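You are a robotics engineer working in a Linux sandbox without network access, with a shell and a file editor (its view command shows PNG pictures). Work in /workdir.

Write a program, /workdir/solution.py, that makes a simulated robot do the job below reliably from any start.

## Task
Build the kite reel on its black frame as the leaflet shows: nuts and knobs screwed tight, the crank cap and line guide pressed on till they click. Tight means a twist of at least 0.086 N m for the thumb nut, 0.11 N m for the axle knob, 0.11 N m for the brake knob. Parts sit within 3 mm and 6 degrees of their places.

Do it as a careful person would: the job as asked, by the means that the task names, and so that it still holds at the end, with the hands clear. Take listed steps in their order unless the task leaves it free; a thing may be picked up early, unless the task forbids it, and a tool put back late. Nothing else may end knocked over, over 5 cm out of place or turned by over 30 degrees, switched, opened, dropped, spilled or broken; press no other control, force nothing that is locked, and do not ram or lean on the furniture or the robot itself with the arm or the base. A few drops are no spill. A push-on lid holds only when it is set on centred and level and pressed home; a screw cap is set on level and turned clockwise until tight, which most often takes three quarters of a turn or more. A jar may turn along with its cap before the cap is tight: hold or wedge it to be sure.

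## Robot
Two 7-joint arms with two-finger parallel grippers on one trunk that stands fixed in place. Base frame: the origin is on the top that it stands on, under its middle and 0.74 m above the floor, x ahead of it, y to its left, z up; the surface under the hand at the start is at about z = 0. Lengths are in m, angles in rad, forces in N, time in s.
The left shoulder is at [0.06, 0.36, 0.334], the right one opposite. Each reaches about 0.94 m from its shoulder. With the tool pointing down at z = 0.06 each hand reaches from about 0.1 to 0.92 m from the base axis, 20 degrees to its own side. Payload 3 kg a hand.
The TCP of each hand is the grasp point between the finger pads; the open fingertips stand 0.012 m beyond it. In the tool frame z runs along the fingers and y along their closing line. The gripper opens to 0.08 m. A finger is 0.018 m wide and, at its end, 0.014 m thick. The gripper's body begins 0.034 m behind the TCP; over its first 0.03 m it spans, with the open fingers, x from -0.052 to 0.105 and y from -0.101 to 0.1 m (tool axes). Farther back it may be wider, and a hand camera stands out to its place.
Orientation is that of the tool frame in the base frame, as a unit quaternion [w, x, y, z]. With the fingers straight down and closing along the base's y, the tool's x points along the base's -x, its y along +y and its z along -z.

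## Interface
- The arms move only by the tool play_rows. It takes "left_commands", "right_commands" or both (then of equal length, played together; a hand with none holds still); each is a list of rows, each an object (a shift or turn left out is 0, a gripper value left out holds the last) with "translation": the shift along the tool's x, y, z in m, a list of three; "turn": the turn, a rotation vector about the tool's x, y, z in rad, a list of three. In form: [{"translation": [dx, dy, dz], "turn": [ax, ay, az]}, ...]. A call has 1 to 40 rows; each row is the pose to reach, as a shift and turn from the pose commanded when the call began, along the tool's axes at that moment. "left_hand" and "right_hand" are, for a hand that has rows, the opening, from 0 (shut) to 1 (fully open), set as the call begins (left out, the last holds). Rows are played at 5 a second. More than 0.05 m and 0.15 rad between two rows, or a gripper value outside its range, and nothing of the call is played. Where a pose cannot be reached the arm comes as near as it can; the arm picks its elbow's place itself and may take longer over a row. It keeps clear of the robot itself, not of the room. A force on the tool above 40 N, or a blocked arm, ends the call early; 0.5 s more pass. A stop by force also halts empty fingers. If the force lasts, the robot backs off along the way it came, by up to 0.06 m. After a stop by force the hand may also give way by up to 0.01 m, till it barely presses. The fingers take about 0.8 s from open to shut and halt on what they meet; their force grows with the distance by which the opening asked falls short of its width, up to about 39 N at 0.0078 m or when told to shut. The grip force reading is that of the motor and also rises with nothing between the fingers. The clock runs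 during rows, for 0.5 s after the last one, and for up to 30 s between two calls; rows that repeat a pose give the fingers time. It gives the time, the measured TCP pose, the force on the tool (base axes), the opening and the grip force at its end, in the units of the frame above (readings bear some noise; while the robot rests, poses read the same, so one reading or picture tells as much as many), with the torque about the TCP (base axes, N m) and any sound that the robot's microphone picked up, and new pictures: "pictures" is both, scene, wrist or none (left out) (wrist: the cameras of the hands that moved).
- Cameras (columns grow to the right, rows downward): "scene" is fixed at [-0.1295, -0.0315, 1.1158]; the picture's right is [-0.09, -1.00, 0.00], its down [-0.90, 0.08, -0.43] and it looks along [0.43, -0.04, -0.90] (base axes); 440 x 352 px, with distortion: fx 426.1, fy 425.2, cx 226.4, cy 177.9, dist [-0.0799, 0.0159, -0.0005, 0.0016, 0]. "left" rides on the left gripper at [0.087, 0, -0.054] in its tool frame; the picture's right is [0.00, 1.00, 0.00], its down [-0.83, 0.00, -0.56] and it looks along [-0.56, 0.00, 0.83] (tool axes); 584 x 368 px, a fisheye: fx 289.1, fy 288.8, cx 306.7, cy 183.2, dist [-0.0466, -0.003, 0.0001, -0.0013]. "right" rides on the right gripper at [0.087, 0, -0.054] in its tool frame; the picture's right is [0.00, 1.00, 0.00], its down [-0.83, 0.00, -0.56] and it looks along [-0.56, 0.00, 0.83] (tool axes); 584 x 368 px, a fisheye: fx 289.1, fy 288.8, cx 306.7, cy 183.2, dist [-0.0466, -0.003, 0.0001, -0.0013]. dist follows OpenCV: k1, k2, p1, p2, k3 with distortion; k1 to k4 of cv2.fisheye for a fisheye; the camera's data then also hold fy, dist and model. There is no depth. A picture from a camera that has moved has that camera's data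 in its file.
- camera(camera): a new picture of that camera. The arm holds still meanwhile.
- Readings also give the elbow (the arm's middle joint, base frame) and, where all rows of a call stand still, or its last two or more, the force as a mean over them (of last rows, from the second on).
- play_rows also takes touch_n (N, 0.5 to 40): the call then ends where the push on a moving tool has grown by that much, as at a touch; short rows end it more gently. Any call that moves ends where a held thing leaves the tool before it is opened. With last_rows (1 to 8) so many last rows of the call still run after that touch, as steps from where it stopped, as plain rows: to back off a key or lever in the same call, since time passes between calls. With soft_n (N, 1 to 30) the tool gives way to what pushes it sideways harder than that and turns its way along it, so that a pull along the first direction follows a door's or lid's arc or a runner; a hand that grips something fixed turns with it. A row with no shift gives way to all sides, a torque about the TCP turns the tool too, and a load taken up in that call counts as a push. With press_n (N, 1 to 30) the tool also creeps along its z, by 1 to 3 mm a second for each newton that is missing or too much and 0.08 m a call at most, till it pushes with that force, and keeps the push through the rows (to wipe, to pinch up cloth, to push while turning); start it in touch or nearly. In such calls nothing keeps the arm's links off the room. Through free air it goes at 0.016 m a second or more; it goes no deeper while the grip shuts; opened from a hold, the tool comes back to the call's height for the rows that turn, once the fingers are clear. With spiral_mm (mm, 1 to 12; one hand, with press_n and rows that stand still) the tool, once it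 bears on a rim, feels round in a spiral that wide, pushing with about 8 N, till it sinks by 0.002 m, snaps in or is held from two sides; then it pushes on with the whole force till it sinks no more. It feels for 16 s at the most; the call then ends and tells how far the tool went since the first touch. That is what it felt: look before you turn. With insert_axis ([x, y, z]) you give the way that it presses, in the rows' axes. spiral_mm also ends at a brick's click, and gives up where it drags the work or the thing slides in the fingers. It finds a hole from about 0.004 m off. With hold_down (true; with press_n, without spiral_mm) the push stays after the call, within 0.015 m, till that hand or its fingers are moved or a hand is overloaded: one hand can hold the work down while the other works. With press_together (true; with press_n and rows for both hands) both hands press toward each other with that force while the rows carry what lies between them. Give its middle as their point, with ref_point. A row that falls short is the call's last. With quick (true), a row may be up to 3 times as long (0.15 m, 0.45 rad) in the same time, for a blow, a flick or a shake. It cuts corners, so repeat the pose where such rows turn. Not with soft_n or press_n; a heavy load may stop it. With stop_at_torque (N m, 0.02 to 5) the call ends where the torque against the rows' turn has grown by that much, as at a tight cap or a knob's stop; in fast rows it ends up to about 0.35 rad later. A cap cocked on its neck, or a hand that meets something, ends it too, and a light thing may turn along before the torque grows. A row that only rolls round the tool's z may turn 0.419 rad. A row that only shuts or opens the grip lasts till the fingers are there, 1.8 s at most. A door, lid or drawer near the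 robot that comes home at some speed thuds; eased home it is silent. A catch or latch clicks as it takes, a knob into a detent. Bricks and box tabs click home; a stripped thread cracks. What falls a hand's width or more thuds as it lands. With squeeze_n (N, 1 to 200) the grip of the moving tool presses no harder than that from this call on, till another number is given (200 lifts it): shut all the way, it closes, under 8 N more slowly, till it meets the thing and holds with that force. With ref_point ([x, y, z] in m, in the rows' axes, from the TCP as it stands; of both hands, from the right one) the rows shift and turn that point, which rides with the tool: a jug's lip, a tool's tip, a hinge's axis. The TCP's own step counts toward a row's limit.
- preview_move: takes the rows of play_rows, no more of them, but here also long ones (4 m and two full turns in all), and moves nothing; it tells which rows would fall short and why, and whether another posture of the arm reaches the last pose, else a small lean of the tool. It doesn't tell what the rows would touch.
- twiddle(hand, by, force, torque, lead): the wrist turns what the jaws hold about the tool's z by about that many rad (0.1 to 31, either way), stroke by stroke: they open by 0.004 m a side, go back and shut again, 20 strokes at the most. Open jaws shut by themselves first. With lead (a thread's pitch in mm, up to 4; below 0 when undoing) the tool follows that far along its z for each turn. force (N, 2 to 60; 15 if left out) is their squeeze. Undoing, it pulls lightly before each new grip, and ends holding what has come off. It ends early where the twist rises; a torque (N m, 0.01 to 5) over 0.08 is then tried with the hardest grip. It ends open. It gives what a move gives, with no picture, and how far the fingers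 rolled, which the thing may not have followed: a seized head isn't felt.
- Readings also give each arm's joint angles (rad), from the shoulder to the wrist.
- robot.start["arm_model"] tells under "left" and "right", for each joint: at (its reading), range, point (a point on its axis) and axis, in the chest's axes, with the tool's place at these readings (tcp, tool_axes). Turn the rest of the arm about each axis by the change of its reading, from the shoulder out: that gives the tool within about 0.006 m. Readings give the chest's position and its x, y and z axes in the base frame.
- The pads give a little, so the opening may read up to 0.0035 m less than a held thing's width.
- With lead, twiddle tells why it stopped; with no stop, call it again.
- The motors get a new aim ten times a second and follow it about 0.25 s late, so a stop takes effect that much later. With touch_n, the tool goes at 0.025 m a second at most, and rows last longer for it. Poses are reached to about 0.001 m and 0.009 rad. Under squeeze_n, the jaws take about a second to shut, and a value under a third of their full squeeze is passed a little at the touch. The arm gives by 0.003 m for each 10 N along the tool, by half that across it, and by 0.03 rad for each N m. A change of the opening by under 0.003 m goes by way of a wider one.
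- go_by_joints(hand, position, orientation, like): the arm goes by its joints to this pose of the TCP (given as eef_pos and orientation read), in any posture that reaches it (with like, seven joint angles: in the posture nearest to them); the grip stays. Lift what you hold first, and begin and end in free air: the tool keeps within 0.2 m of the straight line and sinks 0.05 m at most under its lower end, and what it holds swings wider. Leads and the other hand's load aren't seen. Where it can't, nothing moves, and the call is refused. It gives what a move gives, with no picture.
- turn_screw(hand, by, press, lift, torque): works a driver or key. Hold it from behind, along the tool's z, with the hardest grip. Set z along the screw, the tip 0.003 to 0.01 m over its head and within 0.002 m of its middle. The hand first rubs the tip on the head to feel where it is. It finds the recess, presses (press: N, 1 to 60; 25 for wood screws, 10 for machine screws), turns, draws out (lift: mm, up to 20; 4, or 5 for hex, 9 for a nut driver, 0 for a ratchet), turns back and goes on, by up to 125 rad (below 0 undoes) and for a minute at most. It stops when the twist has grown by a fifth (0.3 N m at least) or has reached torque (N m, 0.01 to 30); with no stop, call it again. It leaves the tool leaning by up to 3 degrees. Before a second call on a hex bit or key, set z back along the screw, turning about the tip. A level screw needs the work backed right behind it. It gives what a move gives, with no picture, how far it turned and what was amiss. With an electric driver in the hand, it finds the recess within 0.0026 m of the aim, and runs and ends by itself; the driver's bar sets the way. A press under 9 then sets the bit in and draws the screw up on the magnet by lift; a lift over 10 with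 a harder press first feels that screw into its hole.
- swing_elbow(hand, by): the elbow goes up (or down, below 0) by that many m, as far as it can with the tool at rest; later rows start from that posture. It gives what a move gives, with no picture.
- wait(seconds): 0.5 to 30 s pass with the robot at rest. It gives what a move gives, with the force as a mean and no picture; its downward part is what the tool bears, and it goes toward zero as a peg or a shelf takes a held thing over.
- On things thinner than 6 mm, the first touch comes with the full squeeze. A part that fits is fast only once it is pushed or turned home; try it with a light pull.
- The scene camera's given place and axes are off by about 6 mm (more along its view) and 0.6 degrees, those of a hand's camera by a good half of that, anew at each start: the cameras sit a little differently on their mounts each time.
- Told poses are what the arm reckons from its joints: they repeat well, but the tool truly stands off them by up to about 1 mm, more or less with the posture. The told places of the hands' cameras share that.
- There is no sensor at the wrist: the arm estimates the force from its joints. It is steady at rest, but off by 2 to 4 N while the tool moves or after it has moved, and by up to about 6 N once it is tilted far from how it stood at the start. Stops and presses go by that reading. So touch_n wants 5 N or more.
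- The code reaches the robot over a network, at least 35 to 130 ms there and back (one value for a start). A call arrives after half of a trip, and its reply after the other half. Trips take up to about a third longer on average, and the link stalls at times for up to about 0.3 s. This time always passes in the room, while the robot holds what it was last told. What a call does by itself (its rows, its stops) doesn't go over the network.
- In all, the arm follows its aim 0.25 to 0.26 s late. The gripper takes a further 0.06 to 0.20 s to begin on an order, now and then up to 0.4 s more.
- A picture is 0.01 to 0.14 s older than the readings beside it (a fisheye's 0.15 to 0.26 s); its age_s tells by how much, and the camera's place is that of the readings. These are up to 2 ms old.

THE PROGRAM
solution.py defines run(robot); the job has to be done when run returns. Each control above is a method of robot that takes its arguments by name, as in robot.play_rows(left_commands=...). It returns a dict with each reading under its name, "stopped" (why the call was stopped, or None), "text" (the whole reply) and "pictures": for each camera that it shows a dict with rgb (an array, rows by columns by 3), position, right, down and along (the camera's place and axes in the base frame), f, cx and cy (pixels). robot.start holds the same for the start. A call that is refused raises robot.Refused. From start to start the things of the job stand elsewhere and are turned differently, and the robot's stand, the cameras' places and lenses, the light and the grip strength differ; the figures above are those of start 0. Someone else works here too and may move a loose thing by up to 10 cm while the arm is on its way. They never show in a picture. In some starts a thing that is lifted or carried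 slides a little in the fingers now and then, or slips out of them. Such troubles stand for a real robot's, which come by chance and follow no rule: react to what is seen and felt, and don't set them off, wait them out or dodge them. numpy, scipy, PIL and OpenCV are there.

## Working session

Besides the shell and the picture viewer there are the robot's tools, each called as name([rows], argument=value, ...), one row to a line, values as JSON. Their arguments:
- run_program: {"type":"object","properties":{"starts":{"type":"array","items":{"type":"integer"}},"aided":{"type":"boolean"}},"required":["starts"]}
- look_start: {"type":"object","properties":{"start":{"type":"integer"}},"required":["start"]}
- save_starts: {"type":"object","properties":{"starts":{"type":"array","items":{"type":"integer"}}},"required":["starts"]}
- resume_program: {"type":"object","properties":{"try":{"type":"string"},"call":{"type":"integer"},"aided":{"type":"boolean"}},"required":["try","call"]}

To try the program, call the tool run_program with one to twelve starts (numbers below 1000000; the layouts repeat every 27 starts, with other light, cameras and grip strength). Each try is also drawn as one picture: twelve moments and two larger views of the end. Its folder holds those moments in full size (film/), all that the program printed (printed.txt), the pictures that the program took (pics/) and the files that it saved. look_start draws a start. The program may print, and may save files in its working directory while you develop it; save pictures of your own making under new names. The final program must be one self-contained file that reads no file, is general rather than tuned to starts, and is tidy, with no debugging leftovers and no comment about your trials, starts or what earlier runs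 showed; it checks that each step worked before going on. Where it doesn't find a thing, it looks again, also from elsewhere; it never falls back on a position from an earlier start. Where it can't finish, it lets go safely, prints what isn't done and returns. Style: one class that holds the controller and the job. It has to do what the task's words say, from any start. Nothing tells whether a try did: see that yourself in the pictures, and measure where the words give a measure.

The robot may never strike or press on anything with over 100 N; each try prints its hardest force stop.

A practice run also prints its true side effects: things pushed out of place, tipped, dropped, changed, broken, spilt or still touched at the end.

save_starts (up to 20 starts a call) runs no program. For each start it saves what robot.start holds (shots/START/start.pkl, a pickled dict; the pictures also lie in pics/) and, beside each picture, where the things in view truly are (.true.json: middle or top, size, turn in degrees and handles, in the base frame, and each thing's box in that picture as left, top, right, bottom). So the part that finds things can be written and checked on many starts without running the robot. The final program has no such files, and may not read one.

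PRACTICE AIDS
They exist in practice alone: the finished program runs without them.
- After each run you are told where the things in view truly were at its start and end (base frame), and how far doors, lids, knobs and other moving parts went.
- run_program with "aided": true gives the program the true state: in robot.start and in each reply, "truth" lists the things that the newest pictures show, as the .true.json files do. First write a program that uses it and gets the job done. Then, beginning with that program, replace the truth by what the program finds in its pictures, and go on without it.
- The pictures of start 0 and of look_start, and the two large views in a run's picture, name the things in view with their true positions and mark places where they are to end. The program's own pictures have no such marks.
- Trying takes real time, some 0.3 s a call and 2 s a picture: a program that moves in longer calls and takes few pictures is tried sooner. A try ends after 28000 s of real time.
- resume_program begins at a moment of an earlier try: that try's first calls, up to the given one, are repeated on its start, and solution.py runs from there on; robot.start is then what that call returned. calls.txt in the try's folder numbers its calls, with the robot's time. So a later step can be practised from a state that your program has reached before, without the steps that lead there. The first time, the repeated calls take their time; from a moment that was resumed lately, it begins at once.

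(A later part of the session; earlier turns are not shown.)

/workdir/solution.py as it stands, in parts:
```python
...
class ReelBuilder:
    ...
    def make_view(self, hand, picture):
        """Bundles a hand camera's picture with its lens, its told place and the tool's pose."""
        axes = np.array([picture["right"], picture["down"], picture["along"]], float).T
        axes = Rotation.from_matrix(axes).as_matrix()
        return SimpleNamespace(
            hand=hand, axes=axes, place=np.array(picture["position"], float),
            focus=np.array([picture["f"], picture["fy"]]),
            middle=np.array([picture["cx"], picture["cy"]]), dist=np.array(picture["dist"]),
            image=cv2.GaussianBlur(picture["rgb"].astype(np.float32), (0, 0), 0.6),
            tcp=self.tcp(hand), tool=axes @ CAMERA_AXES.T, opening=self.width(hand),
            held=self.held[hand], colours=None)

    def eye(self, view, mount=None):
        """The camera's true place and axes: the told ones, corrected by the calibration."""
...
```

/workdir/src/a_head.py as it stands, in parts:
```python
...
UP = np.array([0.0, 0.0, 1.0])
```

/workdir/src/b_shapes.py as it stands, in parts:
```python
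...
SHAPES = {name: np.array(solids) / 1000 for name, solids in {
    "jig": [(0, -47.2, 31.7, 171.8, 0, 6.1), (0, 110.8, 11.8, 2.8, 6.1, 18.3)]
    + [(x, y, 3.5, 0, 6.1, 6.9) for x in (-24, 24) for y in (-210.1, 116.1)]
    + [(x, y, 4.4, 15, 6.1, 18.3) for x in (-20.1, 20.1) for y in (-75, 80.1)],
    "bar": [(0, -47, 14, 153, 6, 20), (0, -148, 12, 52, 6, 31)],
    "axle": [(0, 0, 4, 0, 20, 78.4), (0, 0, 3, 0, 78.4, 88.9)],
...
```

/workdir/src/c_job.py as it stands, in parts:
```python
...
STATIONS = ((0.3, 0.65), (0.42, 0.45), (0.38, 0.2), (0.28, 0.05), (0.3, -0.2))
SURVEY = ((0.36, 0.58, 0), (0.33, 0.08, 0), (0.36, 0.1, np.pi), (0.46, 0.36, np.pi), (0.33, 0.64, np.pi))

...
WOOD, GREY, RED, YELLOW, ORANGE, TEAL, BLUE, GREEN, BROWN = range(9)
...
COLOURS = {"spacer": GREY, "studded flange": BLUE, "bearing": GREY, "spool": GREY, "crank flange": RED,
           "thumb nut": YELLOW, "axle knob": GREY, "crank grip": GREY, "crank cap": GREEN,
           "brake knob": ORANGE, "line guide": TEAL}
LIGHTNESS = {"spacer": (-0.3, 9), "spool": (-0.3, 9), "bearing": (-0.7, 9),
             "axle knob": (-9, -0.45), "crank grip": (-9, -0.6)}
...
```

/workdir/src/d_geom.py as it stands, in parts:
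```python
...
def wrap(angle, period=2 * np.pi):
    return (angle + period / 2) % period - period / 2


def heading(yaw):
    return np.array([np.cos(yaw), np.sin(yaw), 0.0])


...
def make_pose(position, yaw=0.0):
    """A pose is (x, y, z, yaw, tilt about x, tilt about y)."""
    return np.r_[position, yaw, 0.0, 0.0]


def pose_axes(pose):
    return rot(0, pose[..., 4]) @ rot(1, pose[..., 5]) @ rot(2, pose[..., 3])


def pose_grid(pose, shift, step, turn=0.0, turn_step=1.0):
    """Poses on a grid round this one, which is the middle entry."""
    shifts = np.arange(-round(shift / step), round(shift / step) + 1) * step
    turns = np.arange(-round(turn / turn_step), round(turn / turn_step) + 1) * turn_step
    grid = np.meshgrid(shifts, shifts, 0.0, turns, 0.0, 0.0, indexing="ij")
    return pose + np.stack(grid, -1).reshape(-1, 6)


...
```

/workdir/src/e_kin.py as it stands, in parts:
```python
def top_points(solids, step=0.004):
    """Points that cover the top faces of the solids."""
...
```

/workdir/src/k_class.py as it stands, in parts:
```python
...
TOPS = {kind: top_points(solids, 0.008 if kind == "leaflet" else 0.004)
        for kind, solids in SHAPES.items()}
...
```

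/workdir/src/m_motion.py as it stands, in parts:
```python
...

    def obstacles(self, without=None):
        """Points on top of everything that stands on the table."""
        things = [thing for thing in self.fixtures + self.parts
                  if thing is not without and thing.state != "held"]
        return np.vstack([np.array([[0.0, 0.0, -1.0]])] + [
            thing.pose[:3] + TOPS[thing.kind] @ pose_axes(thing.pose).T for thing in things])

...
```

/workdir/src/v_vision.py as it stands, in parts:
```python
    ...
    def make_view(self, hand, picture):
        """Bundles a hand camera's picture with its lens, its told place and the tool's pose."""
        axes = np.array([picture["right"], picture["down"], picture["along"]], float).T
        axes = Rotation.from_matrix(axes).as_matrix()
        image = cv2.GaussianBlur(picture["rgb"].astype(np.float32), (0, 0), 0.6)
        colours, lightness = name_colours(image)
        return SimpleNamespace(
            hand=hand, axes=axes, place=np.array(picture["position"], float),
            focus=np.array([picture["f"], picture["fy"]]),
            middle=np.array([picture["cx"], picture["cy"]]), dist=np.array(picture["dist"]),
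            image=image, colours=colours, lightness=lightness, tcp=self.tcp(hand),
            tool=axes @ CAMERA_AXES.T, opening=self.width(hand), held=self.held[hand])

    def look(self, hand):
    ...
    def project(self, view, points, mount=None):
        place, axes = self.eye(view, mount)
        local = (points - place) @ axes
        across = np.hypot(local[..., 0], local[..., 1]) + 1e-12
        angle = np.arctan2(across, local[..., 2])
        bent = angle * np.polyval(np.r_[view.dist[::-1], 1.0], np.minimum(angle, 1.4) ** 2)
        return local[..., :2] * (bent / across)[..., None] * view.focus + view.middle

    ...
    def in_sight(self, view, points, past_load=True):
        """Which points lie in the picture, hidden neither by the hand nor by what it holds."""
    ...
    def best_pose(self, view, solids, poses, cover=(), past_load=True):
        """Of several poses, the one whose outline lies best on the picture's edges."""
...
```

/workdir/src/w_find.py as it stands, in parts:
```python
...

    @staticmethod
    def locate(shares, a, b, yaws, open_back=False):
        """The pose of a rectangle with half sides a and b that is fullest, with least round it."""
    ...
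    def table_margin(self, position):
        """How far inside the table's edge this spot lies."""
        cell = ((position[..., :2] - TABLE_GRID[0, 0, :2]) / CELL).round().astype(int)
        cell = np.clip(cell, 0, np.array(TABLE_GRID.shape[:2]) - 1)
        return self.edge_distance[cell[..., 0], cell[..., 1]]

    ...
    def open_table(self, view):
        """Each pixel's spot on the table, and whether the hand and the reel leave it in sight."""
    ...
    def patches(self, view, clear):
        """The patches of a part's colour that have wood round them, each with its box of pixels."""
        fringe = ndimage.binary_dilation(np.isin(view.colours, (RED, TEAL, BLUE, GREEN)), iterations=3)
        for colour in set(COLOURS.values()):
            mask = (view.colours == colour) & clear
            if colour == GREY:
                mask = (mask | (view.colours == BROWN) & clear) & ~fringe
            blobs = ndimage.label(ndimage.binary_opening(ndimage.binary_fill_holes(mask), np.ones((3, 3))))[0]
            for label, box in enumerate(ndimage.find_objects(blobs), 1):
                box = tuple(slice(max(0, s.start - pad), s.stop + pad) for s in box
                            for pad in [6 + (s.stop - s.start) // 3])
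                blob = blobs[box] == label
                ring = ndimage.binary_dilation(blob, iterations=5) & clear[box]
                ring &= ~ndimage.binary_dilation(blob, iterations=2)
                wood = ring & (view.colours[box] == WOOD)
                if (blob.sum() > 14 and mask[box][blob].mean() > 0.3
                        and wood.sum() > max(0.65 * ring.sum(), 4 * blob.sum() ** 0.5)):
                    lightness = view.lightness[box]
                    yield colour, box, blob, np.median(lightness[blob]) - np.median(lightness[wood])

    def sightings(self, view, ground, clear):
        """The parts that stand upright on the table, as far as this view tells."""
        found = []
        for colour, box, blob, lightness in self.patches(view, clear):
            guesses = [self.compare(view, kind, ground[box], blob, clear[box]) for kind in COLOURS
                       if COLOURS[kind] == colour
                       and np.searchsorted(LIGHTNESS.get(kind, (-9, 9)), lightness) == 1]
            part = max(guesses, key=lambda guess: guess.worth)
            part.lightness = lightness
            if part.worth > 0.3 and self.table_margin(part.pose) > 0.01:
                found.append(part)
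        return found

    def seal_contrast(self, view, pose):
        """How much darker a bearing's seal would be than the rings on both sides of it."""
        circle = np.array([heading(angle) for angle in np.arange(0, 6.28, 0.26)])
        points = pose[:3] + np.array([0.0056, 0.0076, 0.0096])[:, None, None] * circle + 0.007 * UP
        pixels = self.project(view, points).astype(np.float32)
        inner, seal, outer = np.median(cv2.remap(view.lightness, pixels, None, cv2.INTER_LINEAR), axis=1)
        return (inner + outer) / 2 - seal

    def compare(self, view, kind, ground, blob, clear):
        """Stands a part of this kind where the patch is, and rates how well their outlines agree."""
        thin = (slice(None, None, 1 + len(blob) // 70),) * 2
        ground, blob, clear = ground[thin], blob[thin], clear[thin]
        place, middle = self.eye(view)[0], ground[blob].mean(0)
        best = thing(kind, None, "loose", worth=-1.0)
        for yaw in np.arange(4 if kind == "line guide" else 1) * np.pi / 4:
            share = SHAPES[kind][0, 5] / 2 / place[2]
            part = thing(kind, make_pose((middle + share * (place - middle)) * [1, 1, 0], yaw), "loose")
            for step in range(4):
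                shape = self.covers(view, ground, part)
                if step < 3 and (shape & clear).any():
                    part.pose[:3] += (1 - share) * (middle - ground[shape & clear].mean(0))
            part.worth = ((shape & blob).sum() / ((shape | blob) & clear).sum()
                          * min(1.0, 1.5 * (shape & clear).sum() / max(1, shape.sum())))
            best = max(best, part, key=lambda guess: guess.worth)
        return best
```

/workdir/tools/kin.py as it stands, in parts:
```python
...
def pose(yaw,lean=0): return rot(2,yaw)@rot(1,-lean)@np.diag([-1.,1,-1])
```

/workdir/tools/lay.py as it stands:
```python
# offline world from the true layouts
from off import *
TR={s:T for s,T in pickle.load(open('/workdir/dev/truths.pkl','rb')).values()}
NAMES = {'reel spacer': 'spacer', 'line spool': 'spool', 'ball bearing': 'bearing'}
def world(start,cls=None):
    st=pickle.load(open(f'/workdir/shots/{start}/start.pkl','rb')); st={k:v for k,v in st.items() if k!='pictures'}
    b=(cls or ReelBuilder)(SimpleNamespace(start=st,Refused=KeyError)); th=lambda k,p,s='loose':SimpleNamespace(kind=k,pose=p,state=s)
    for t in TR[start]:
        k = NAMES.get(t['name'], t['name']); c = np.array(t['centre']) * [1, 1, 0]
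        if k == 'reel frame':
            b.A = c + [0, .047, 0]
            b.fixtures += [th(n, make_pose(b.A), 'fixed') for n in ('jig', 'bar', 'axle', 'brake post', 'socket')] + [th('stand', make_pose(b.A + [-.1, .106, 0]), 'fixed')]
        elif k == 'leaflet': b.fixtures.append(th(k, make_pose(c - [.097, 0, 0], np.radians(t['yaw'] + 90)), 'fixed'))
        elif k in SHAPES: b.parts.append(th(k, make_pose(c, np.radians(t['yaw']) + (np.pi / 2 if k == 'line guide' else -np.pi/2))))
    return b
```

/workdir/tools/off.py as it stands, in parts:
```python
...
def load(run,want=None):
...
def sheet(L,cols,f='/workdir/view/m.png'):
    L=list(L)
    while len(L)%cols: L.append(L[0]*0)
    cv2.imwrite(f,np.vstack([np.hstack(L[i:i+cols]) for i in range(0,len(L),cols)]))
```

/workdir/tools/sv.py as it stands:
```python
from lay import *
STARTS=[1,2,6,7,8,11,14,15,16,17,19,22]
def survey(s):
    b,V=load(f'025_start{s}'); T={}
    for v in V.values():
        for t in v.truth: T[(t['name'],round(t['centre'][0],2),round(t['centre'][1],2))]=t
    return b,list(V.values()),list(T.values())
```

```bash
cd /workdir; python3 - <<'E'
p='src/w_find.py'; t=open(p).read()
a=t.index("    def sightings("); b=t.index("    def seal_contrast(")
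t=t[:a]+'''    def sightings(self, view, ground, clear):
        """The parts that stand upright on the table, as far as this view tells."""
        fixtures = cKDTree(self.obstacles(self.fixtures)[:, :2])
        for colour, box, blob, lightness in self.patches(view, clear):
            distance = np.linalg.norm(ground[box][blob].mean(0) - view.place)
            if distance > SIGHT:
                continue
            part = max((self.compare(view, kind, ground[box], blob, clear[box]) for kind in COLOURS
                        if COLOURS[kind] == colour
                        and np.searchsorted(LIGHTNESS.get(kind, (-9, 9)), lightness) == 1),
                       key=lambda guess: guess.worth)
            if part.kind in ("spacer", "bearing"):
                steel = self.seal_contrast(view, part.pose) + 0.25 * (0.15 - lightness) > -0.03
                part.kind = "bearing" if steel else "spacer"
            if (part.worth > (0.7 if colour == GREY else 0.55) and self.table_margin(part.pose) > 0.01
                    and fixtures.query(part.pose[:2])[0] > RADIUS[part.kind] - 0.008):
                part.trust = (part.worth - 0.4) / distance
                yield part

    def update_parts(self, view):
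        """Brings the list of loose parts up to date: some may be gone, others new or better seen."""
        ground, clear = self.open_table(view)
        for part in self.loose():
            points = part.pose[:3] + top_points(SHAPES[part.kind][:1])
            if np.linalg.norm(part.pose[:3] - view.place) < SIGHT and self.in_sight(view, points).all():
                at = tuple(self.project(view, points).round().astype(int).T[::-1])
                if (clear[at] & (view.colours[at] == WOOD)).mean() > 0.85:
                    self.forget(part)
        for seen in self.sightings(view, ground, clear):
            seen.view = view
            rivals = [part for part in self.loose()
                      if distance(part.pose, seen.pose) < RADIUS[part.kind] + RADIUS[seen.kind] - 0.004]
            if all(seen.trust > part.trust * (0.3 if distance(part.pose, seen.pose) > 0.008
                                              and view.time > part.view.time + 60 else 0.8)
                   for part in rivals):
                self.find_yaw(view, seen)
                for part in rivals:
                    self.forget(part)
                self.parts.append(seen)

    def find_yaw(self, view, part):
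        """Turns a flange or the line guide until its studs, pin or sides lie on the picture's edges."""
        if part.kind in SYMMETRY:
            solids = SHAPES[part.kind]
            cut = 3 * (part.kind != "line guide")
            poses = [make_pose(part.pose[:3], yaw) for yaw in np.arange(0, SYMMETRY[part.kind], 0.07)]
            part.pose = max((self.best_pose(view, solids[cut:], pose_grid(pose, 0.001, 0.001, 0.02, 0.02),
                                            [solids[:cut]]) for pose in poses), key=lambda found: found[1])[0]

    def loose(self, kind=None):
        return [part for part in self.parts if part.state == "loose" and kind in (None, part.kind)]

    def forget(self, part):
        self.parts = [other for other in self.parts if other is not part]

'''+t[b:]
t=t.replace("            distance = np.linalg.norm(ground[box][blob].mean(0) - view.place)\n            if distance > SIGHT:","            away = np.linalg.norm(ground[box][blob].mean(0) - view.place)\n            if away > SIGHT:").replace("(part.worth - 0.4) / distance","(part.worth - 0.4) / away")
t=t.replace("                if (blob.sum() > 14 and mask[box][blob].mean() > 0.3\n","                rim = ndimage.binary_dilation(blob) & ~blob\n                if (blob.sum() > 14 and mask[box][blob].mean() > 0.3 and clear[box][rim].mean() > 0.7\n")
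open(p,'w').write(t)
p='src/c_job.py'; t=open(p).read()
t+='''SIGHT = 0.62
SYMMETRY = {"studded flange": 2 * np.pi / 3, "crank flange": 2 * np.pi, "line guide": np.pi}
RADIUS = {kind: solids[:, 2].max() for kind, solids in SHAPES.items()}
HEIGHT = {kind: solids[:, 5].max() for kind, solids in SHAPES.items()}
'''
open(p,'w').write(t)
p='src/d_geom.py'; t=open(p).read()
t+='''

def distance(first, second):
    """The distance between two places or poses as seen from above."""
    return np.linalg.norm(first[:2] - second[:2])
'''
open(p,'w').write(t)
p='src/m_motion.py'; t=open(p).read()
a=t.index("    def obstacles("); b=t.index("    @staticmethod\n    def hand_gap")
t=t[:a]+'''    def obstacles(self, things=None, without=None):
        """Points on top of these things, or of everything that stands on the table."""
        return np.vstack([np.array([[9.0, 9.0, -1.0]])] + [
            item.pose[:3] + TOPS[item.kind] @ pose_axes(item.pose).T
            for item in things or self.fixtures + self.parts if item is not without and item.state != "held"])

'''+t[b:]
open(p,'w').write(t)
p='src/v_vision.py'; t=open(p).read()
t=t.replace("held=self.held[hand])\n","held=self.held[hand],\n            time=self.reading[\"time\"])\n")
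open(p,'w').write(t)
E
cd tools; cat > _a.py <<'E'
from sv import *
import time,collections
R=collections.defaultdict(list); W=pickle.load(open('/tmp/fix.pkl','rb'))
for s in STARTS:
    b,V,T=survey(s); b.fixtures,b.edge_distance=W[s]; t0=time.time()
    P=[(NAMES.get(t['name'],t['name']),np.array(t['centre'])*[1,1,0],np.radians(t['yaw'])) for t in T if NAMES.get(t['name'],t['name']) in COLOURS]
    for v in V: b.update_parts(v)
    out=[]; used=set()
    for p in b.parts:
        k,c,y=min(P,key=lambda e:distance(e[1],p.pose)); d=distance(c,p.pose)
        if d>.02 or k!=p.kind: out.append((p.kind,k,round(d*1000),round(p.worth,2)))
        else:
            used.add(tuple(c)); R[k].append((d*1000,p.worth,np.degrees(wrap(p.pose[3]-y+np.pi/2,SYMMETRY.get(k,1e-9)))))
    print(s,len(b.parts),out,'missing',[k for k,c,y in P if tuple(c) not in used],round(time.time()-t0))
for n,l in R.items():
    l=np.array(l); print(n,len(l),*np.percentile(l,[0,15,50,85,100],axis=0).T)
E
python3 _a.py
```

```text
1 14 [] missing [] 8
2 14 [] missing [] 6
6 14 [] missing [] 8
7 14 [] missing [] 7
8 14 [] missing [] 6
11 14 [] missing [] 8
14 14 [('axle knob', 'crank grip', 12, np.float64(0.89))] missing ['crank grip'] 6
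15 14 [] missing [] 7
16 14 [] missing [] 7
17 14 [] missing [] 8
19 14 [] missing [] 8
22 13 [] missing ['bearing'] 6
spool 12 [0.74 2.67 3.74 5.68 7.21] [0.94 0.94 0.97 0.98 0.98] [-0. -0.  0.  0.  0.]
bearing 23 [ 0.17  1.16  3.8   7.65 14.62] [0.77 0.8  0.91 0.94 0.96] [-0. -0. -0.  0.  0.]
crank grip 11 [1.26 3.04 5.78 8.83 9.44] [0.71 0.81 0.83 0.85 0.94] [-0. -0. -0.  0.  0.]
thumb nut 36 [ 0.26  1.64  3.55  7.04 10.93] [0.68 0.85 0.9  0.95 0.98] [-0. -0.  0.  0.  0.]
studded flange 12 [1.78 3.14 4.46 6.82 8.86] [0.9  0.91 0.94 0.96 0.98] [-0.9  -0.76  0.08  0.22  0.36]
crank cap 12 [ 0.18  2.71  5.35  7.89 10.49] [0.69 0.7  0.82 0.9  0.96] [-0. -0. -0.  0.  0.]
spacer 12 [ 0.58  2.36  4.3  10.35 11.1 ] [0.85 0.89 0.92 0.93 0.94] [-0. -0. -0.  0.  0.]
brake knob 12 [1.25 2.13 2.86 4.64 8.49] [0.88 0.92 0.95 0.97 0.99] [-0. -0.  0.  0.  0.]
line guide 12 [ 1.27  1.79  3.63  6.19 10.08] [0.68 0.73 0.77 0.88 0.96] [-32.12 -13.38  -2.67   4.52   9.2 ]
axle knob 12 [1.8  2.57 3.79 6.71 9.79] [0.76 0.82 0.85 0.89 0.9 ] [-0. -0.  0.  0.  0.]
crank flange 12 [1.13 1.64 4.37 6.81 8.54] [0.88 0.88 0.91 0.95 0.99] [-2.45 -0.99 -0.15  0.37  0.72]
```

```bash
cd /workdir/tools; cat > _a.py <<'E'
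from sv import *
import time,collections,os
R=collections.defaultdict(list); SC=collections.defaultdict(list); FP=[]; MISS=collections.Counter(); TOT=collections.Counter()
for run in ('018_start0','018_start4','018_start7'):
    b,V=load(run); V=list(V.values()); s=int(run.split('start')[1]); w=world(s); b.fixtures=w.fixtures; b.edge_distance=np.ones(TABLE_GRID.shape[:2])
    for v in V[:70]:
        P=[(NAMES.get(t['name'],t['name']),np.array(t['centre'])*[1,1,0]) for t in v.truth if NAMES.get(t['name'],t['name']) in COLOURS and t['foot_top_z'][0]<.002]
        if not P: continue
        got=set()
        for p in b.sightings(v,*b.open_table(v)):
            j=min(range(len(P)),key=lambda j:np.linalg.norm(P[j][1]-p.pose[:3])); k,c=P[j]; d=np.linalg.norm(c-p.pose[:3]); r=np.linalg.norm(p.pose[:3]-v.place)
            if d<.02 and k in('spacer','bearing') and r<.3: SC[k].append((b.seal_contrast(v,p.pose),p.kind==k))
            if d<.02 and k==p.kind:
                got.add(j)
                if r<.3: R[k].append((p.worth,d*1000))
            else: FP.append((run,v.n,p.kind,k if d<.02 else '-',p.pose[:2].round(2),round(p.worth,2),round(r,2)))
        for j,(k,c) in enumerate(P):
            if np.linalg.norm(c-v.place)<.3 and b.in_sight(v,c+TOPS[k]).all(): TOT[k]+=1; MISS[k]+=j not in got
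for n,l in R.items():
    l=np.array(l); print(n,MISS[n],TOT[n],*np.percentile(l,[0,15,50,85,100],axis=0).T)
for n,l in SC.items(): print(n,*np.percentile(np.array(l,float),[0,5,15,50,85,95,100],axis=0).T)
print(len(FP))
for f in FP[:25]: print(*f)
E
time python3 _a.py
```

```text
thumb nut 7 110 [0.74 0.85 0.91 0.95 0.96] [ 0.6   1.72  4.08  6.99 13.18]
bearing 31 81 [0.71 0.76 0.9  0.94 0.97] [ 0.9   2.91  5.28 10.73 19.18]
crank grip 10 70 [0.75 0.85 0.91 0.94 0.96] [ 0.86  1.91  3.16  6.38 16.04]
spacer 18 60 [0.81 0.86 0.89 0.92 0.96] [ 0.36  1.26  3.04  4.96 14.34]
line guide 1 33 [0.71 0.73 0.87 0.95 0.96] [ 0.44  1.92  4.89 10.2  18.1 ]
axle knob 1 17 [0.85 0.86 0.89 0.91 0.92] [0.87 1.9  3.55 4.91 7.06]
crank flange 0 8 [0.7  0.88 0.9  0.94 0.97] [ 0.53  3.01  5.05  8.2  12.43]
crank cap 0 27 [0.87 0.9  0.94 0.95 0.97] [0.25 1.39 3.13 4.14 6.2 ]
brake knob 0 21 [0.58 0.73 0.89 0.97 0.98] [ 1.02  1.36  2.35  7.94 18.42]
studded flange 0 4 [0.86 0.97 0.98 0.99 0.99] [1.64 2.03 3.19 3.78 4.49]
spacer [-0.07 -0.05 -0.03 -0.01  0.01  0.05  0.12] [0. 0. 0. 1. 1. 1. 1.]
bearing [-0.41 -0.29 -0.16  0.02  0.46  0.72  1.06] [0. 0. 0. 1. 1. 1. 1.]
85
018_start0 8 bearing crank grip [ 0.25 -0.06] 0.92 0.24
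018_start0 12 bearing spacer [ 0.45 -0.1 ] 0.92 0.26
018_start0 27 spacer bearing [ 0.5  -0.06] 0.85 0.26
018_start0 45 bearing spacer [ 0.45 -0.11] 0.87 0.26
018_start0 80 bearing spacer [ 0.45 -0.1 ] 0.82 0.13
018_start0 85 thumb nut - [ 0.4  -0.54] 0.69 0.48
018_start0 89 crank flange - [ 0.4  -0.39] 0.66 0.37
018_start0 102 bearing spacer [ 0.46 -0.1 ] 0.82 0.13
018_start0 154 bearing spacer [ 0.46 -0.09] 0.86 0.36
018_start0 199 axle knob crank grip [ 0.25 -0.06] 0.8 0.16
018_start0 199 bearing spacer [ 0.46 -0.11] 0.85 0.29
018_start0 236 bearing spacer [ 0.45 -0.1 ] 0.86 0.16
018_start0 254 bearing - [ 0.51 -0.04] 0.72 0.27
018_start0 267 bearing - [ 0.6  -0.73] 0.84 0.24
018_start0 285 bearing spacer [ 0.45 -0.09] 0.89 0.54
018_start4 8 bearing crank grip [ 0.25 -0.05] 0.88 0.24
018_start4 17 spacer bearing [ 0.24 -0.14] 0.83 0.27
018_start4 55 bearing spacer [ 0.19 -0.08] 0.92 0.31
018_start4 61 bearing spacer [ 0.19 -0.07] 0.91 0.25
018_start4 61 spacer bearing [ 0.23 -0.14] 0.83 0.26
018_start4 72 bearing spacer [ 0.19 -0.08] 0.91 0.13
018_start4 72 spacer bearing [ 0.24 -0.14] 0.82 0.16
018_start4 82 spacer bearing [ 0.24 -0.14] 0.89 0.15
018_start4 86 spacer bearing [ 0.24 -0.14] 0.8 0.14
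018_start4 91 spacer bearing [ 0.12 -0.19] 0.86 0.18
real	1m24.334s
user	1m20.111s
sys	0m3.688s
```

```bash
cd /workdir/tools; cat > _a.py <<'E'
from sv import *
import collections
C=collections.defaultdict(list)
for run in ('018_start0','018_start4','018_start7'):
    b,V=load(run); V=list(V.values())
    for v in V:
        for t in v.truth:
            k=NAMES.get(t['name'],t['name']); c=np.array(t['centre'])
            if k in('spacer','bearing','crank grip','axle knob') and t['foot_top_z'][0]<.002:
                r=np.linalg.norm(c-v.place)
                if r<.27 and b.in_sight(v,c*[1,1,0]+TOPS[k]).all():
                    uv=b.project(v,c); s=int(.05/r*290)
                    im=cv2.getRectSubPix(np.clip(v.image,0,255).astype(np.uint8)[:,:,::-1].copy(),(s,s),tuple(map(float,uv)))
                    C[k].append(cv2.resize(im,(110,110),interpolation=cv2.INTER_CUBIC)[::-1,::-1])
L=[]
for k,n in (('spacer',32),('bearing',48),('crank grip',32),('axle knob',16)):
    l=C[k]; L+=[l[int(i*len(l)/n)] for i in range(n)]
sheet(L,16)
E
time python3 _a.py
```

```text
real	0m11.066s
user	0m8.823s
sys	0m2.349s
```

View /workdir/view/m.png

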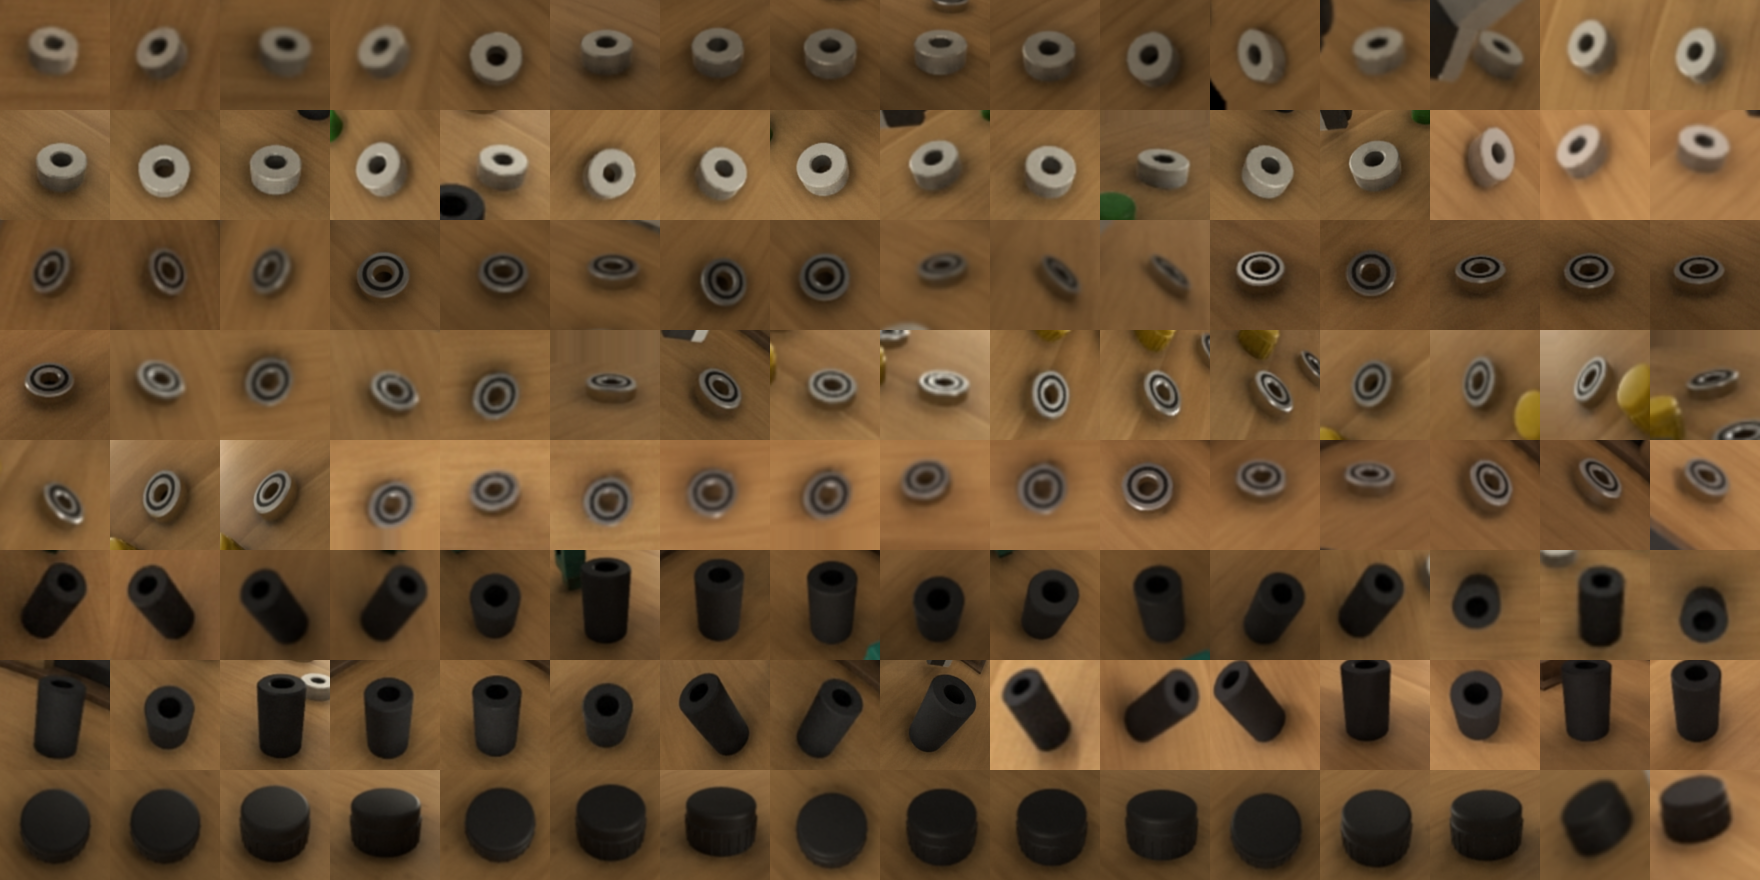

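```bash
cd /workdir/tools; cat > _a.py <<'E'
from sv import *
import collections
def seal(b,view,pose):
    poses=pose_grid(pose,.004,.0005)
    circle = np.array([heading(angle) for angle in np.arange(0, 6.28, 0.4)])
    points = poses[:,None,None,:3] + np.array([0.0056, 0.0076, 0.0096])[:, None, None] * circle + 0.007 * UP
    px = b.project(view, points).astype(np.float32).reshape(len(poses),-1,2)
    inner, s, outer = cv2.remap(view.lightness, px, None, cv2.INTER_LINEAR).reshape(len(poses),3,-1).swapaxes(0,1)
    c=np.percentile((inner+outer)/2-s,35,axis=1); return poses[c.argmax()],c.max()
D=[]; W=pickle.load(open('/tmp/fix.pkl','rb'))
def sets():
    for run in ('018_start0','018_start4','018_start7'):
        b,V=load(run); s=int(run.split('start')[1]); b.fixtures=world(s).fixtures; b.edge_distance=np.ones(TABLE_GRID.shape[:2]); yield b,list(V.values())
    for s in STARTS:
        b,V,T=survey(s); b.fixtures,b.edge_distance=W[s]; yield b,V
for b,V in sets():
    for v in V:
        P=[(NAMES.get(t['name'],t['name']),np.array(t['centre'])) for t in v.truth if NAMES.get(t['name'],t['name']) in ('spacer','bearing','crank grip','axle knob') and t['foot_top_z'][0]<.002]
        P=[(k,c) for k,c in P if np.linalg.norm(c-v.place)<.6 and b.in_sight(v,c*[1,1,0]+TOPS[k]).all()]
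        if not P: continue
        g,cl=b.open_table(v); pat=[p for p in b.patches(v,cl) if p[0]==GREY]
        for k,c in P:
            x,y=b.project(v,c).round().astype(int); r=np.linalg.norm(c-v.place)
            m=[p for p in pat if np.hypot(*(np.argwhere(p[2]).mean(0)+[p[1][0].start,p[1][1].start]-[y,x]))<.012*290/r and p[2].sum()<(.06*290/r)**2]
            steep=np.degrees(np.arccos((v.place[2]-c[2])/r))
            if not m: D.append((k,r,steep,np.nan,np.nan,np.nan,0,0,0,0)); continue
            _,box,blob,l=m[0]; G=[b.compare(v,q,g[box],blob,cl[box]) for q in ('spacer','bearing','crank grip','axle knob')]
            ring=ndimage.binary_dilation(blob,iterations=5)&(v.colours[box]==WOOD)&~ndimage.binary_dilation(blob,iterations=2)
            D.append((k,r,steep,l,np.percentile(v.lightness[box][blob],75)-np.median(v.lightness[box][ring]),seal(b,v,G[1].pose)[1],*[q.worth for q in G]))
pickle.dump(D,open('/tmp/grey.pkl','wb'))
for lo,hi in ((0,.2),(.2,.3),(.3,.45),(.45,.6)):
    print('range',lo,hi)
    for k in ('spacer','bearing','crank grip','axle knob'):
        l=np.array([d[1:] for d in D if d[0]==k and lo<d[1]<hi and d[2]<60]); ok=~np.isnan(l[:,2])
        if ok.any(): print(' ',k[:6],ok.sum(),len(l),*np.percentile(l[ok],[0,10,90,100],axis=0).T[[2,3,4,5+('spacer','bearing','crank grip','axle knob').index(k)]])
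E
time python3 _a.py
```

```text
range 0 0.2
  spacer 36 36 [0.03 0.27 0.67 0.71] [0.41 0.5  0.69 0.73] [-0.02 -0.01  0.02  0.03] [0.77 0.83 0.92 0.92]
  bearin 40 40 [-0.17 -0.06  0.3   0.48] [-0.01  0.09  0.5   0.8 ] [0.17 0.41 1.26 1.33] [0.74 0.78 0.94 0.97]
  crank  47 48 [-1.5  -1.18 -0.62 -0.58] [-1.37 -0.93 -0.52 -0.47] [0.01 0.01 0.04 0.07] [0.75 0.81 0.92 0.94]
  axle k 12 12 [-1.27 -1.02 -0.63 -0.61] [-0.75 -0.75 -0.55 -0.5 ] [0.   0.   0.02 0.02] [0.85 0.85 0.91 0.92]
range 0.2 0.3
  spacer 18 18 [0.2  0.24 0.43 0.5 ] [0.35 0.44 0.55 0.61] [-0.04 -0.03  0.    0.02] [0.63 0.86 0.93 0.96]
  bearin 40 42 [-0.33 -0.26  0.12  0.32] [-0.18 -0.13  0.27  0.49] [0.07 0.19 0.6  0.77] [0.73 0.76 0.93 0.96]
  crank  24 24 [-1.51 -1.42 -0.7  -0.64] [-1.14 -1.04 -0.61 -0.56] [0.01 0.02 0.08 0.14] [0.84 0.9  0.96 0.96]
  axle k 2 2 [-1.25 -1.21 -0.91 -0.87] [-0.76 -0.75 -0.7  -0.69] [0.01 0.01 0.01 0.01] [0.9  0.9  0.94 0.94]
range 0.3 0.45
  spacer 18 18 [0.21 0.27 0.43 0.44] [0.38 0.4  0.53 0.55] [-0.02 -0.02  0.01  0.02] [0.84 0.85 0.95 0.96]
  bearin 48 48 [-0.46 -0.36  0.1   0.44] [-0.33 -0.23  0.18  0.55] [-0.    0.03  0.2   0.3 ] [0.75 0.82 0.95 0.98]
  crank  11 11 [-1.24 -1.1  -0.81 -0.79] [-0.86 -0.81 -0.63 -0.6 ] [0.05 0.05 0.08 0.09] [0.81 0.84 0.87 0.94]
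  axle k 18 18 [-1.08 -0.94 -0.69 -0.66] [-0.82 -0.76 -0.61 -0.54] [0.   0.   0.01 0.01] [0.78 0.83 0.9  0.94]
range 0.45 0.6
  spacer 28 28 [0.07 0.18 0.3  0.31] [0.21 0.27 0.43 0.46] [-0.01 -0.01  0.01  0.02] [0.84 0.88 0.93 0.97]
  bearin 64 64 [-0.48 -0.36  0.16  0.34] [-0.42 -0.27  0.23  0.42] [-0.    0.    0.07  0.14] [0.55 0.76 0.92 0.96]
  crank  33 34 [-1.3  -1.24 -1.01 -0.91] [-1.02 -0.92 -0.71 -0.5 ] [0.02 0.05 0.08 0.1 ] [0.61 0.76 0.88 0.9 ]
  axle k 34 34 [-0.85 -0.82 -0.67 -0.61] [-0.78 -0.76 -0.6  -0.52] [0.   0.   0.01 0.02] [0.66 0.74 0.86 0.9 ]
real	1m50.072s
user	1m46.912s
sys	0m3.054s
```

```bash
cd /workdir; python3 - <<'E'
p='src/w_find.py'; t=open(p).read()
a=t.index("    def sightings("); b=t.index("    def update_parts(")
t=t[:a]+'''    def sightings(self, view, ground, clear):
        """The parts that stand upright on the table, as far as this view tells."""
        fixtures = cKDTree(self.obstacles(self.fixtures)[:, :2])
        for colour, box, blob, lightness in self.patches(view, clear):
            middle = ground[box][blob].mean(0)
            if not self.well_seen(view, middle):
                continue
            away = np.linalg.norm(middle - view.place)
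            part = max((self.compare(view, kind, ground[box], blob, clear[box]) for kind in COLOURS
                        if COLOURS[kind] == colour
                        and (colour != GREY or (kind in BLACK_KINDS) == (lightness < -0.53))),
                       key=lambda guess: guess.worth)
            if part.kind in ("spacer", "bearing"):
                sealed, contrast = self.find_seal(view, part.pose)
                part.kind = "bearing" if contrast > 0.045 or away > 0.3 and lightness < 0.15 else "spacer"
                part.pose = sealed if contrast > 0.1 else part.pose
            if (part.worth > (0.68 if colour == GREY else 0.55) and self.table_margin(part.pose) > 0.01
                    and fixtures.query(part.pose[:2])[0] > RADIUS[part.kind] - 0.008):
                part.trust, part.view = (part.worth - 0.4) / away, view
                yield part

    @staticmethod
    def well_seen(view, spot):
        return np.linalg.norm(spot - view.place) < min(0.62, 2.1 * view.place[2])

'''+t[b:]
t=t.replace("if np.linalg.norm(part.pose[:3] - view.place) < SIGHT and self.in_sight","if self.well_seen(view, part.pose[:3]) and self.in_sight").replace("            seen.view = view\n","")
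a=t.index("    def seal_contrast("); b=t.index("    def compare(")
t=t[:a]+'''    def find_seal(self, view, pose):
        """The nearby pose at which a bearing's seal would be darkest beside its rings, and by how much."""
        poses = pose_grid(pose, 0.004, 0.0005)
        circle = np.array([heading(angle) for angle in np.arange(0, 6.28, 0.4)])
        rings = np.array([0.0056, 0.0076, 0.0096])[:, None, None] * circle + 0.007 * UP
        pixels = self.project(view, poses[:, None, :3] + rings.reshape(-1, 3)).astype(np.float32)
        inner, seal, outer = np.split(cv2.remap(view.lightness, pixels, None, cv2.INTER_LINEAR), 3, 1)
        contrasts = np.percentile((inner + outer) / 2 - seal, 35, axis=1)
        return poses[contrasts.argmax()], contrasts.max()

'''+t[b:]
open(p,'w').write(t)
p='src/c_job.py'; t=open(p).read()
a=t.index("LIGHTNESS"); b=t.index("CELL =")
t=t[:a]+'BLACK_KINDS = ("axle knob", "crank grip")\n'+t[b:]
t=t.replace("SIGHT = 0.62\n","")
t=t.replace("SURVEY = ((0.36, 0.58, 0), (0.33, 0.08, 0), (0.36, 0.1, np.pi), (0.46, 0.36, np.pi), (0.33, 0.64, np.pi))",
'''SURVEY = ((0.36, 0.58, 0), (0.33, 0.08, 0), (0.24, 0.14, np.pi), (0.36, 0.1, np.pi), (0.46, 0.36, np.pi),
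          (0.33, 0.64, np.pi))''')
open(p,'w').write(t)
E
cd tools; cat > _a.py <<'E'
from lay import *
import collections
# hardest near-base parts
for s in range(27):
    b=world(s); L=[]
    for p in b.parts:
        d=min(np.hypot(p.pose[0]-.06,p.pose[1]-sd*.36) for sd in(1,-1)); m=np.hypot(*p.pose[:2])
        if d<.165 or m<.15: L.append((p.kind,p.pose[:2].round(3).tolist(),round(float(d),3),round(float(m),3)))
    print(s,len(b.parts),L)
E
python3 _a.py; cat base.py | head -30
```

```text
0 14 []
1 12 [('axle knob', [0.192, -0.414], 0.143, 0.456)]
2 13 [('line guide', [0.076, -0.056], 0.304, 0.094)]
3 14 []
4 14 []
5 14 []
6 14 [('bearing', [0.132, 0.242], 0.138, 0.276), ('bearing', [0.03, -0.247], 0.117, 0.249), ('thumb nut', [0.217, -0.326], 0.161, 0.392)]
7 12 [('thumb nut', [0.165, -0.283], 0.13, 0.328)]
8 13 [('thumb nut', [0.119, -0.237], 0.136, 0.265)]
9 14 [('thumb nut', [0.142, 0.025], 0.345, 0.144)]
10 14 [('thumb nut', [0.097, -0.047], 0.315, 0.108), ('axle knob', [0.184, -0.302], 0.137, 0.354)]
11 14 [('bearing', [0.087, 0.076], 0.285, 0.116), ('bearing', [0.196, -0.442], 0.159, 0.484), ('thumb nut', [0.062, -0.238], 0.122, 0.246), ('crank cap', [0.067, 0.214], 0.146, 0.224)]
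12 14 []
13 14 [('brake knob', [0.122, -0.46], 0.118, 0.476)]
14 12 []
15 13 [('thumb nut', [0.028, -0.199], 0.164, 0.201), ('brake knob', [0.171, -0.246], 0.159, 0.3)]
16 14 [('line guide', [0.067, 0.2], 0.16, 0.211)]
17 10 [('axle knob', [0.215, -0.353], 0.155, 0.413)]
18 13 [('spacer', [0.065, 0.241], 0.119, 0.25), ('bearing', [0.13, -0.068], 0.3, 0.147), ('thumb nut', [0.071, -0.093], 0.267, 0.117), ('thumb nut', [0.052, -0.244], 0.116, 0.249), ('crank cap', [0.141, 0.032], 0.338, 0.145)]
19 13 [('crank cap', [0.096, 0.025], 0.337, 0.099)]
20 13 [('bearing', [0.097, 0.018], 0.344, 0.099), ('thumb nut', [0.071, -0.128], 0.232, 0.146), ('crank cap', [0.156, 0.261], 0.138, 0.304), ('line guide', [0.107, 0.215], 0.152, 0.24)]
21 14 [('bearing', [0.189, -0.317], 0.136, 0.369), ('line guide', [0.1, -0.073], 0.29, 0.124)]
22 13 [('crank grip', [0.14, 0.221], 0.16, 0.262)]
23 14 []
24 14 []
25 14 []
26 14 []
import numpy as np, cv2, pickle
from scipy.spatial.transform import Rotation as Rot
def quat(q): return Rot.from_quat([q[1],q[2],q[3],q[0]]).as_matrix()
def toq(R):
    q=Rot.from_matrix(R).as_quat(); return [float(q[3]),float(q[0]),float(q[1]),float(q[2])]
DOWN=np.diag([-1.,1,-1])
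def Rz(a): return Rot.from_rotvec([0,0,a]).as_matrix()
def Ry(a): return Rot.from_rotvec([0,a,0]).as_matrix()
def Rx(a): return Rot.from_rotvec([a,0,0]).as_matrix()
CAM=np.array([0.087,0,-0.054])
class B:
    def __init__(s,robot):
        s.r=robot; s.last=robot.start; s.n=0
    def pose(s,h): return np.array(s.last[h+'_eef_pos']),quat(s.last[h+'_orientation'])
    def call(s,name,**k):
        r=getattr(s.r,name)(**k)
        if 'left_eef_pos' in r: s.last=r
        return r
    def rows(s,h,p,R,step=0.04,ang=0.13):
        p0,R0=s.pose(h)
        d=R0.T@(np.array(p)-p0); w=Rot.from_matrix(R0.T@R).as_rotvec()
        n=int(max(1,np.ceil(np.linalg.norm(d)/step),np.ceil(np.linalg.norm(w)/ang)))
        return [{'translation':(d*k/n).tolist(),'turn':(w*k/n).tolist()} for k in range(1,n+1)]
    def move(s,h,p,R,step=0.04,hand=None,hold=1,**k):
        rows=s.rows(h,p,R,step); rows+= [rows[-1]]*hold
        if hand is not None: k[h+'_hand']=hand
        r=s.call('play_rows',**{h+'_commands':rows[:40]},**k)
        q,Q=s.pose(h)
        print(h,'->',np.round(p,4),'err',np.round(q-p,4),np.round(Rot.from_matrix(Q@R.T).as_rotvec(),3),r['stopped'],r[h+'_ft_force'],r[h+'_grip_width'],'t',r['time'])
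        return r
```

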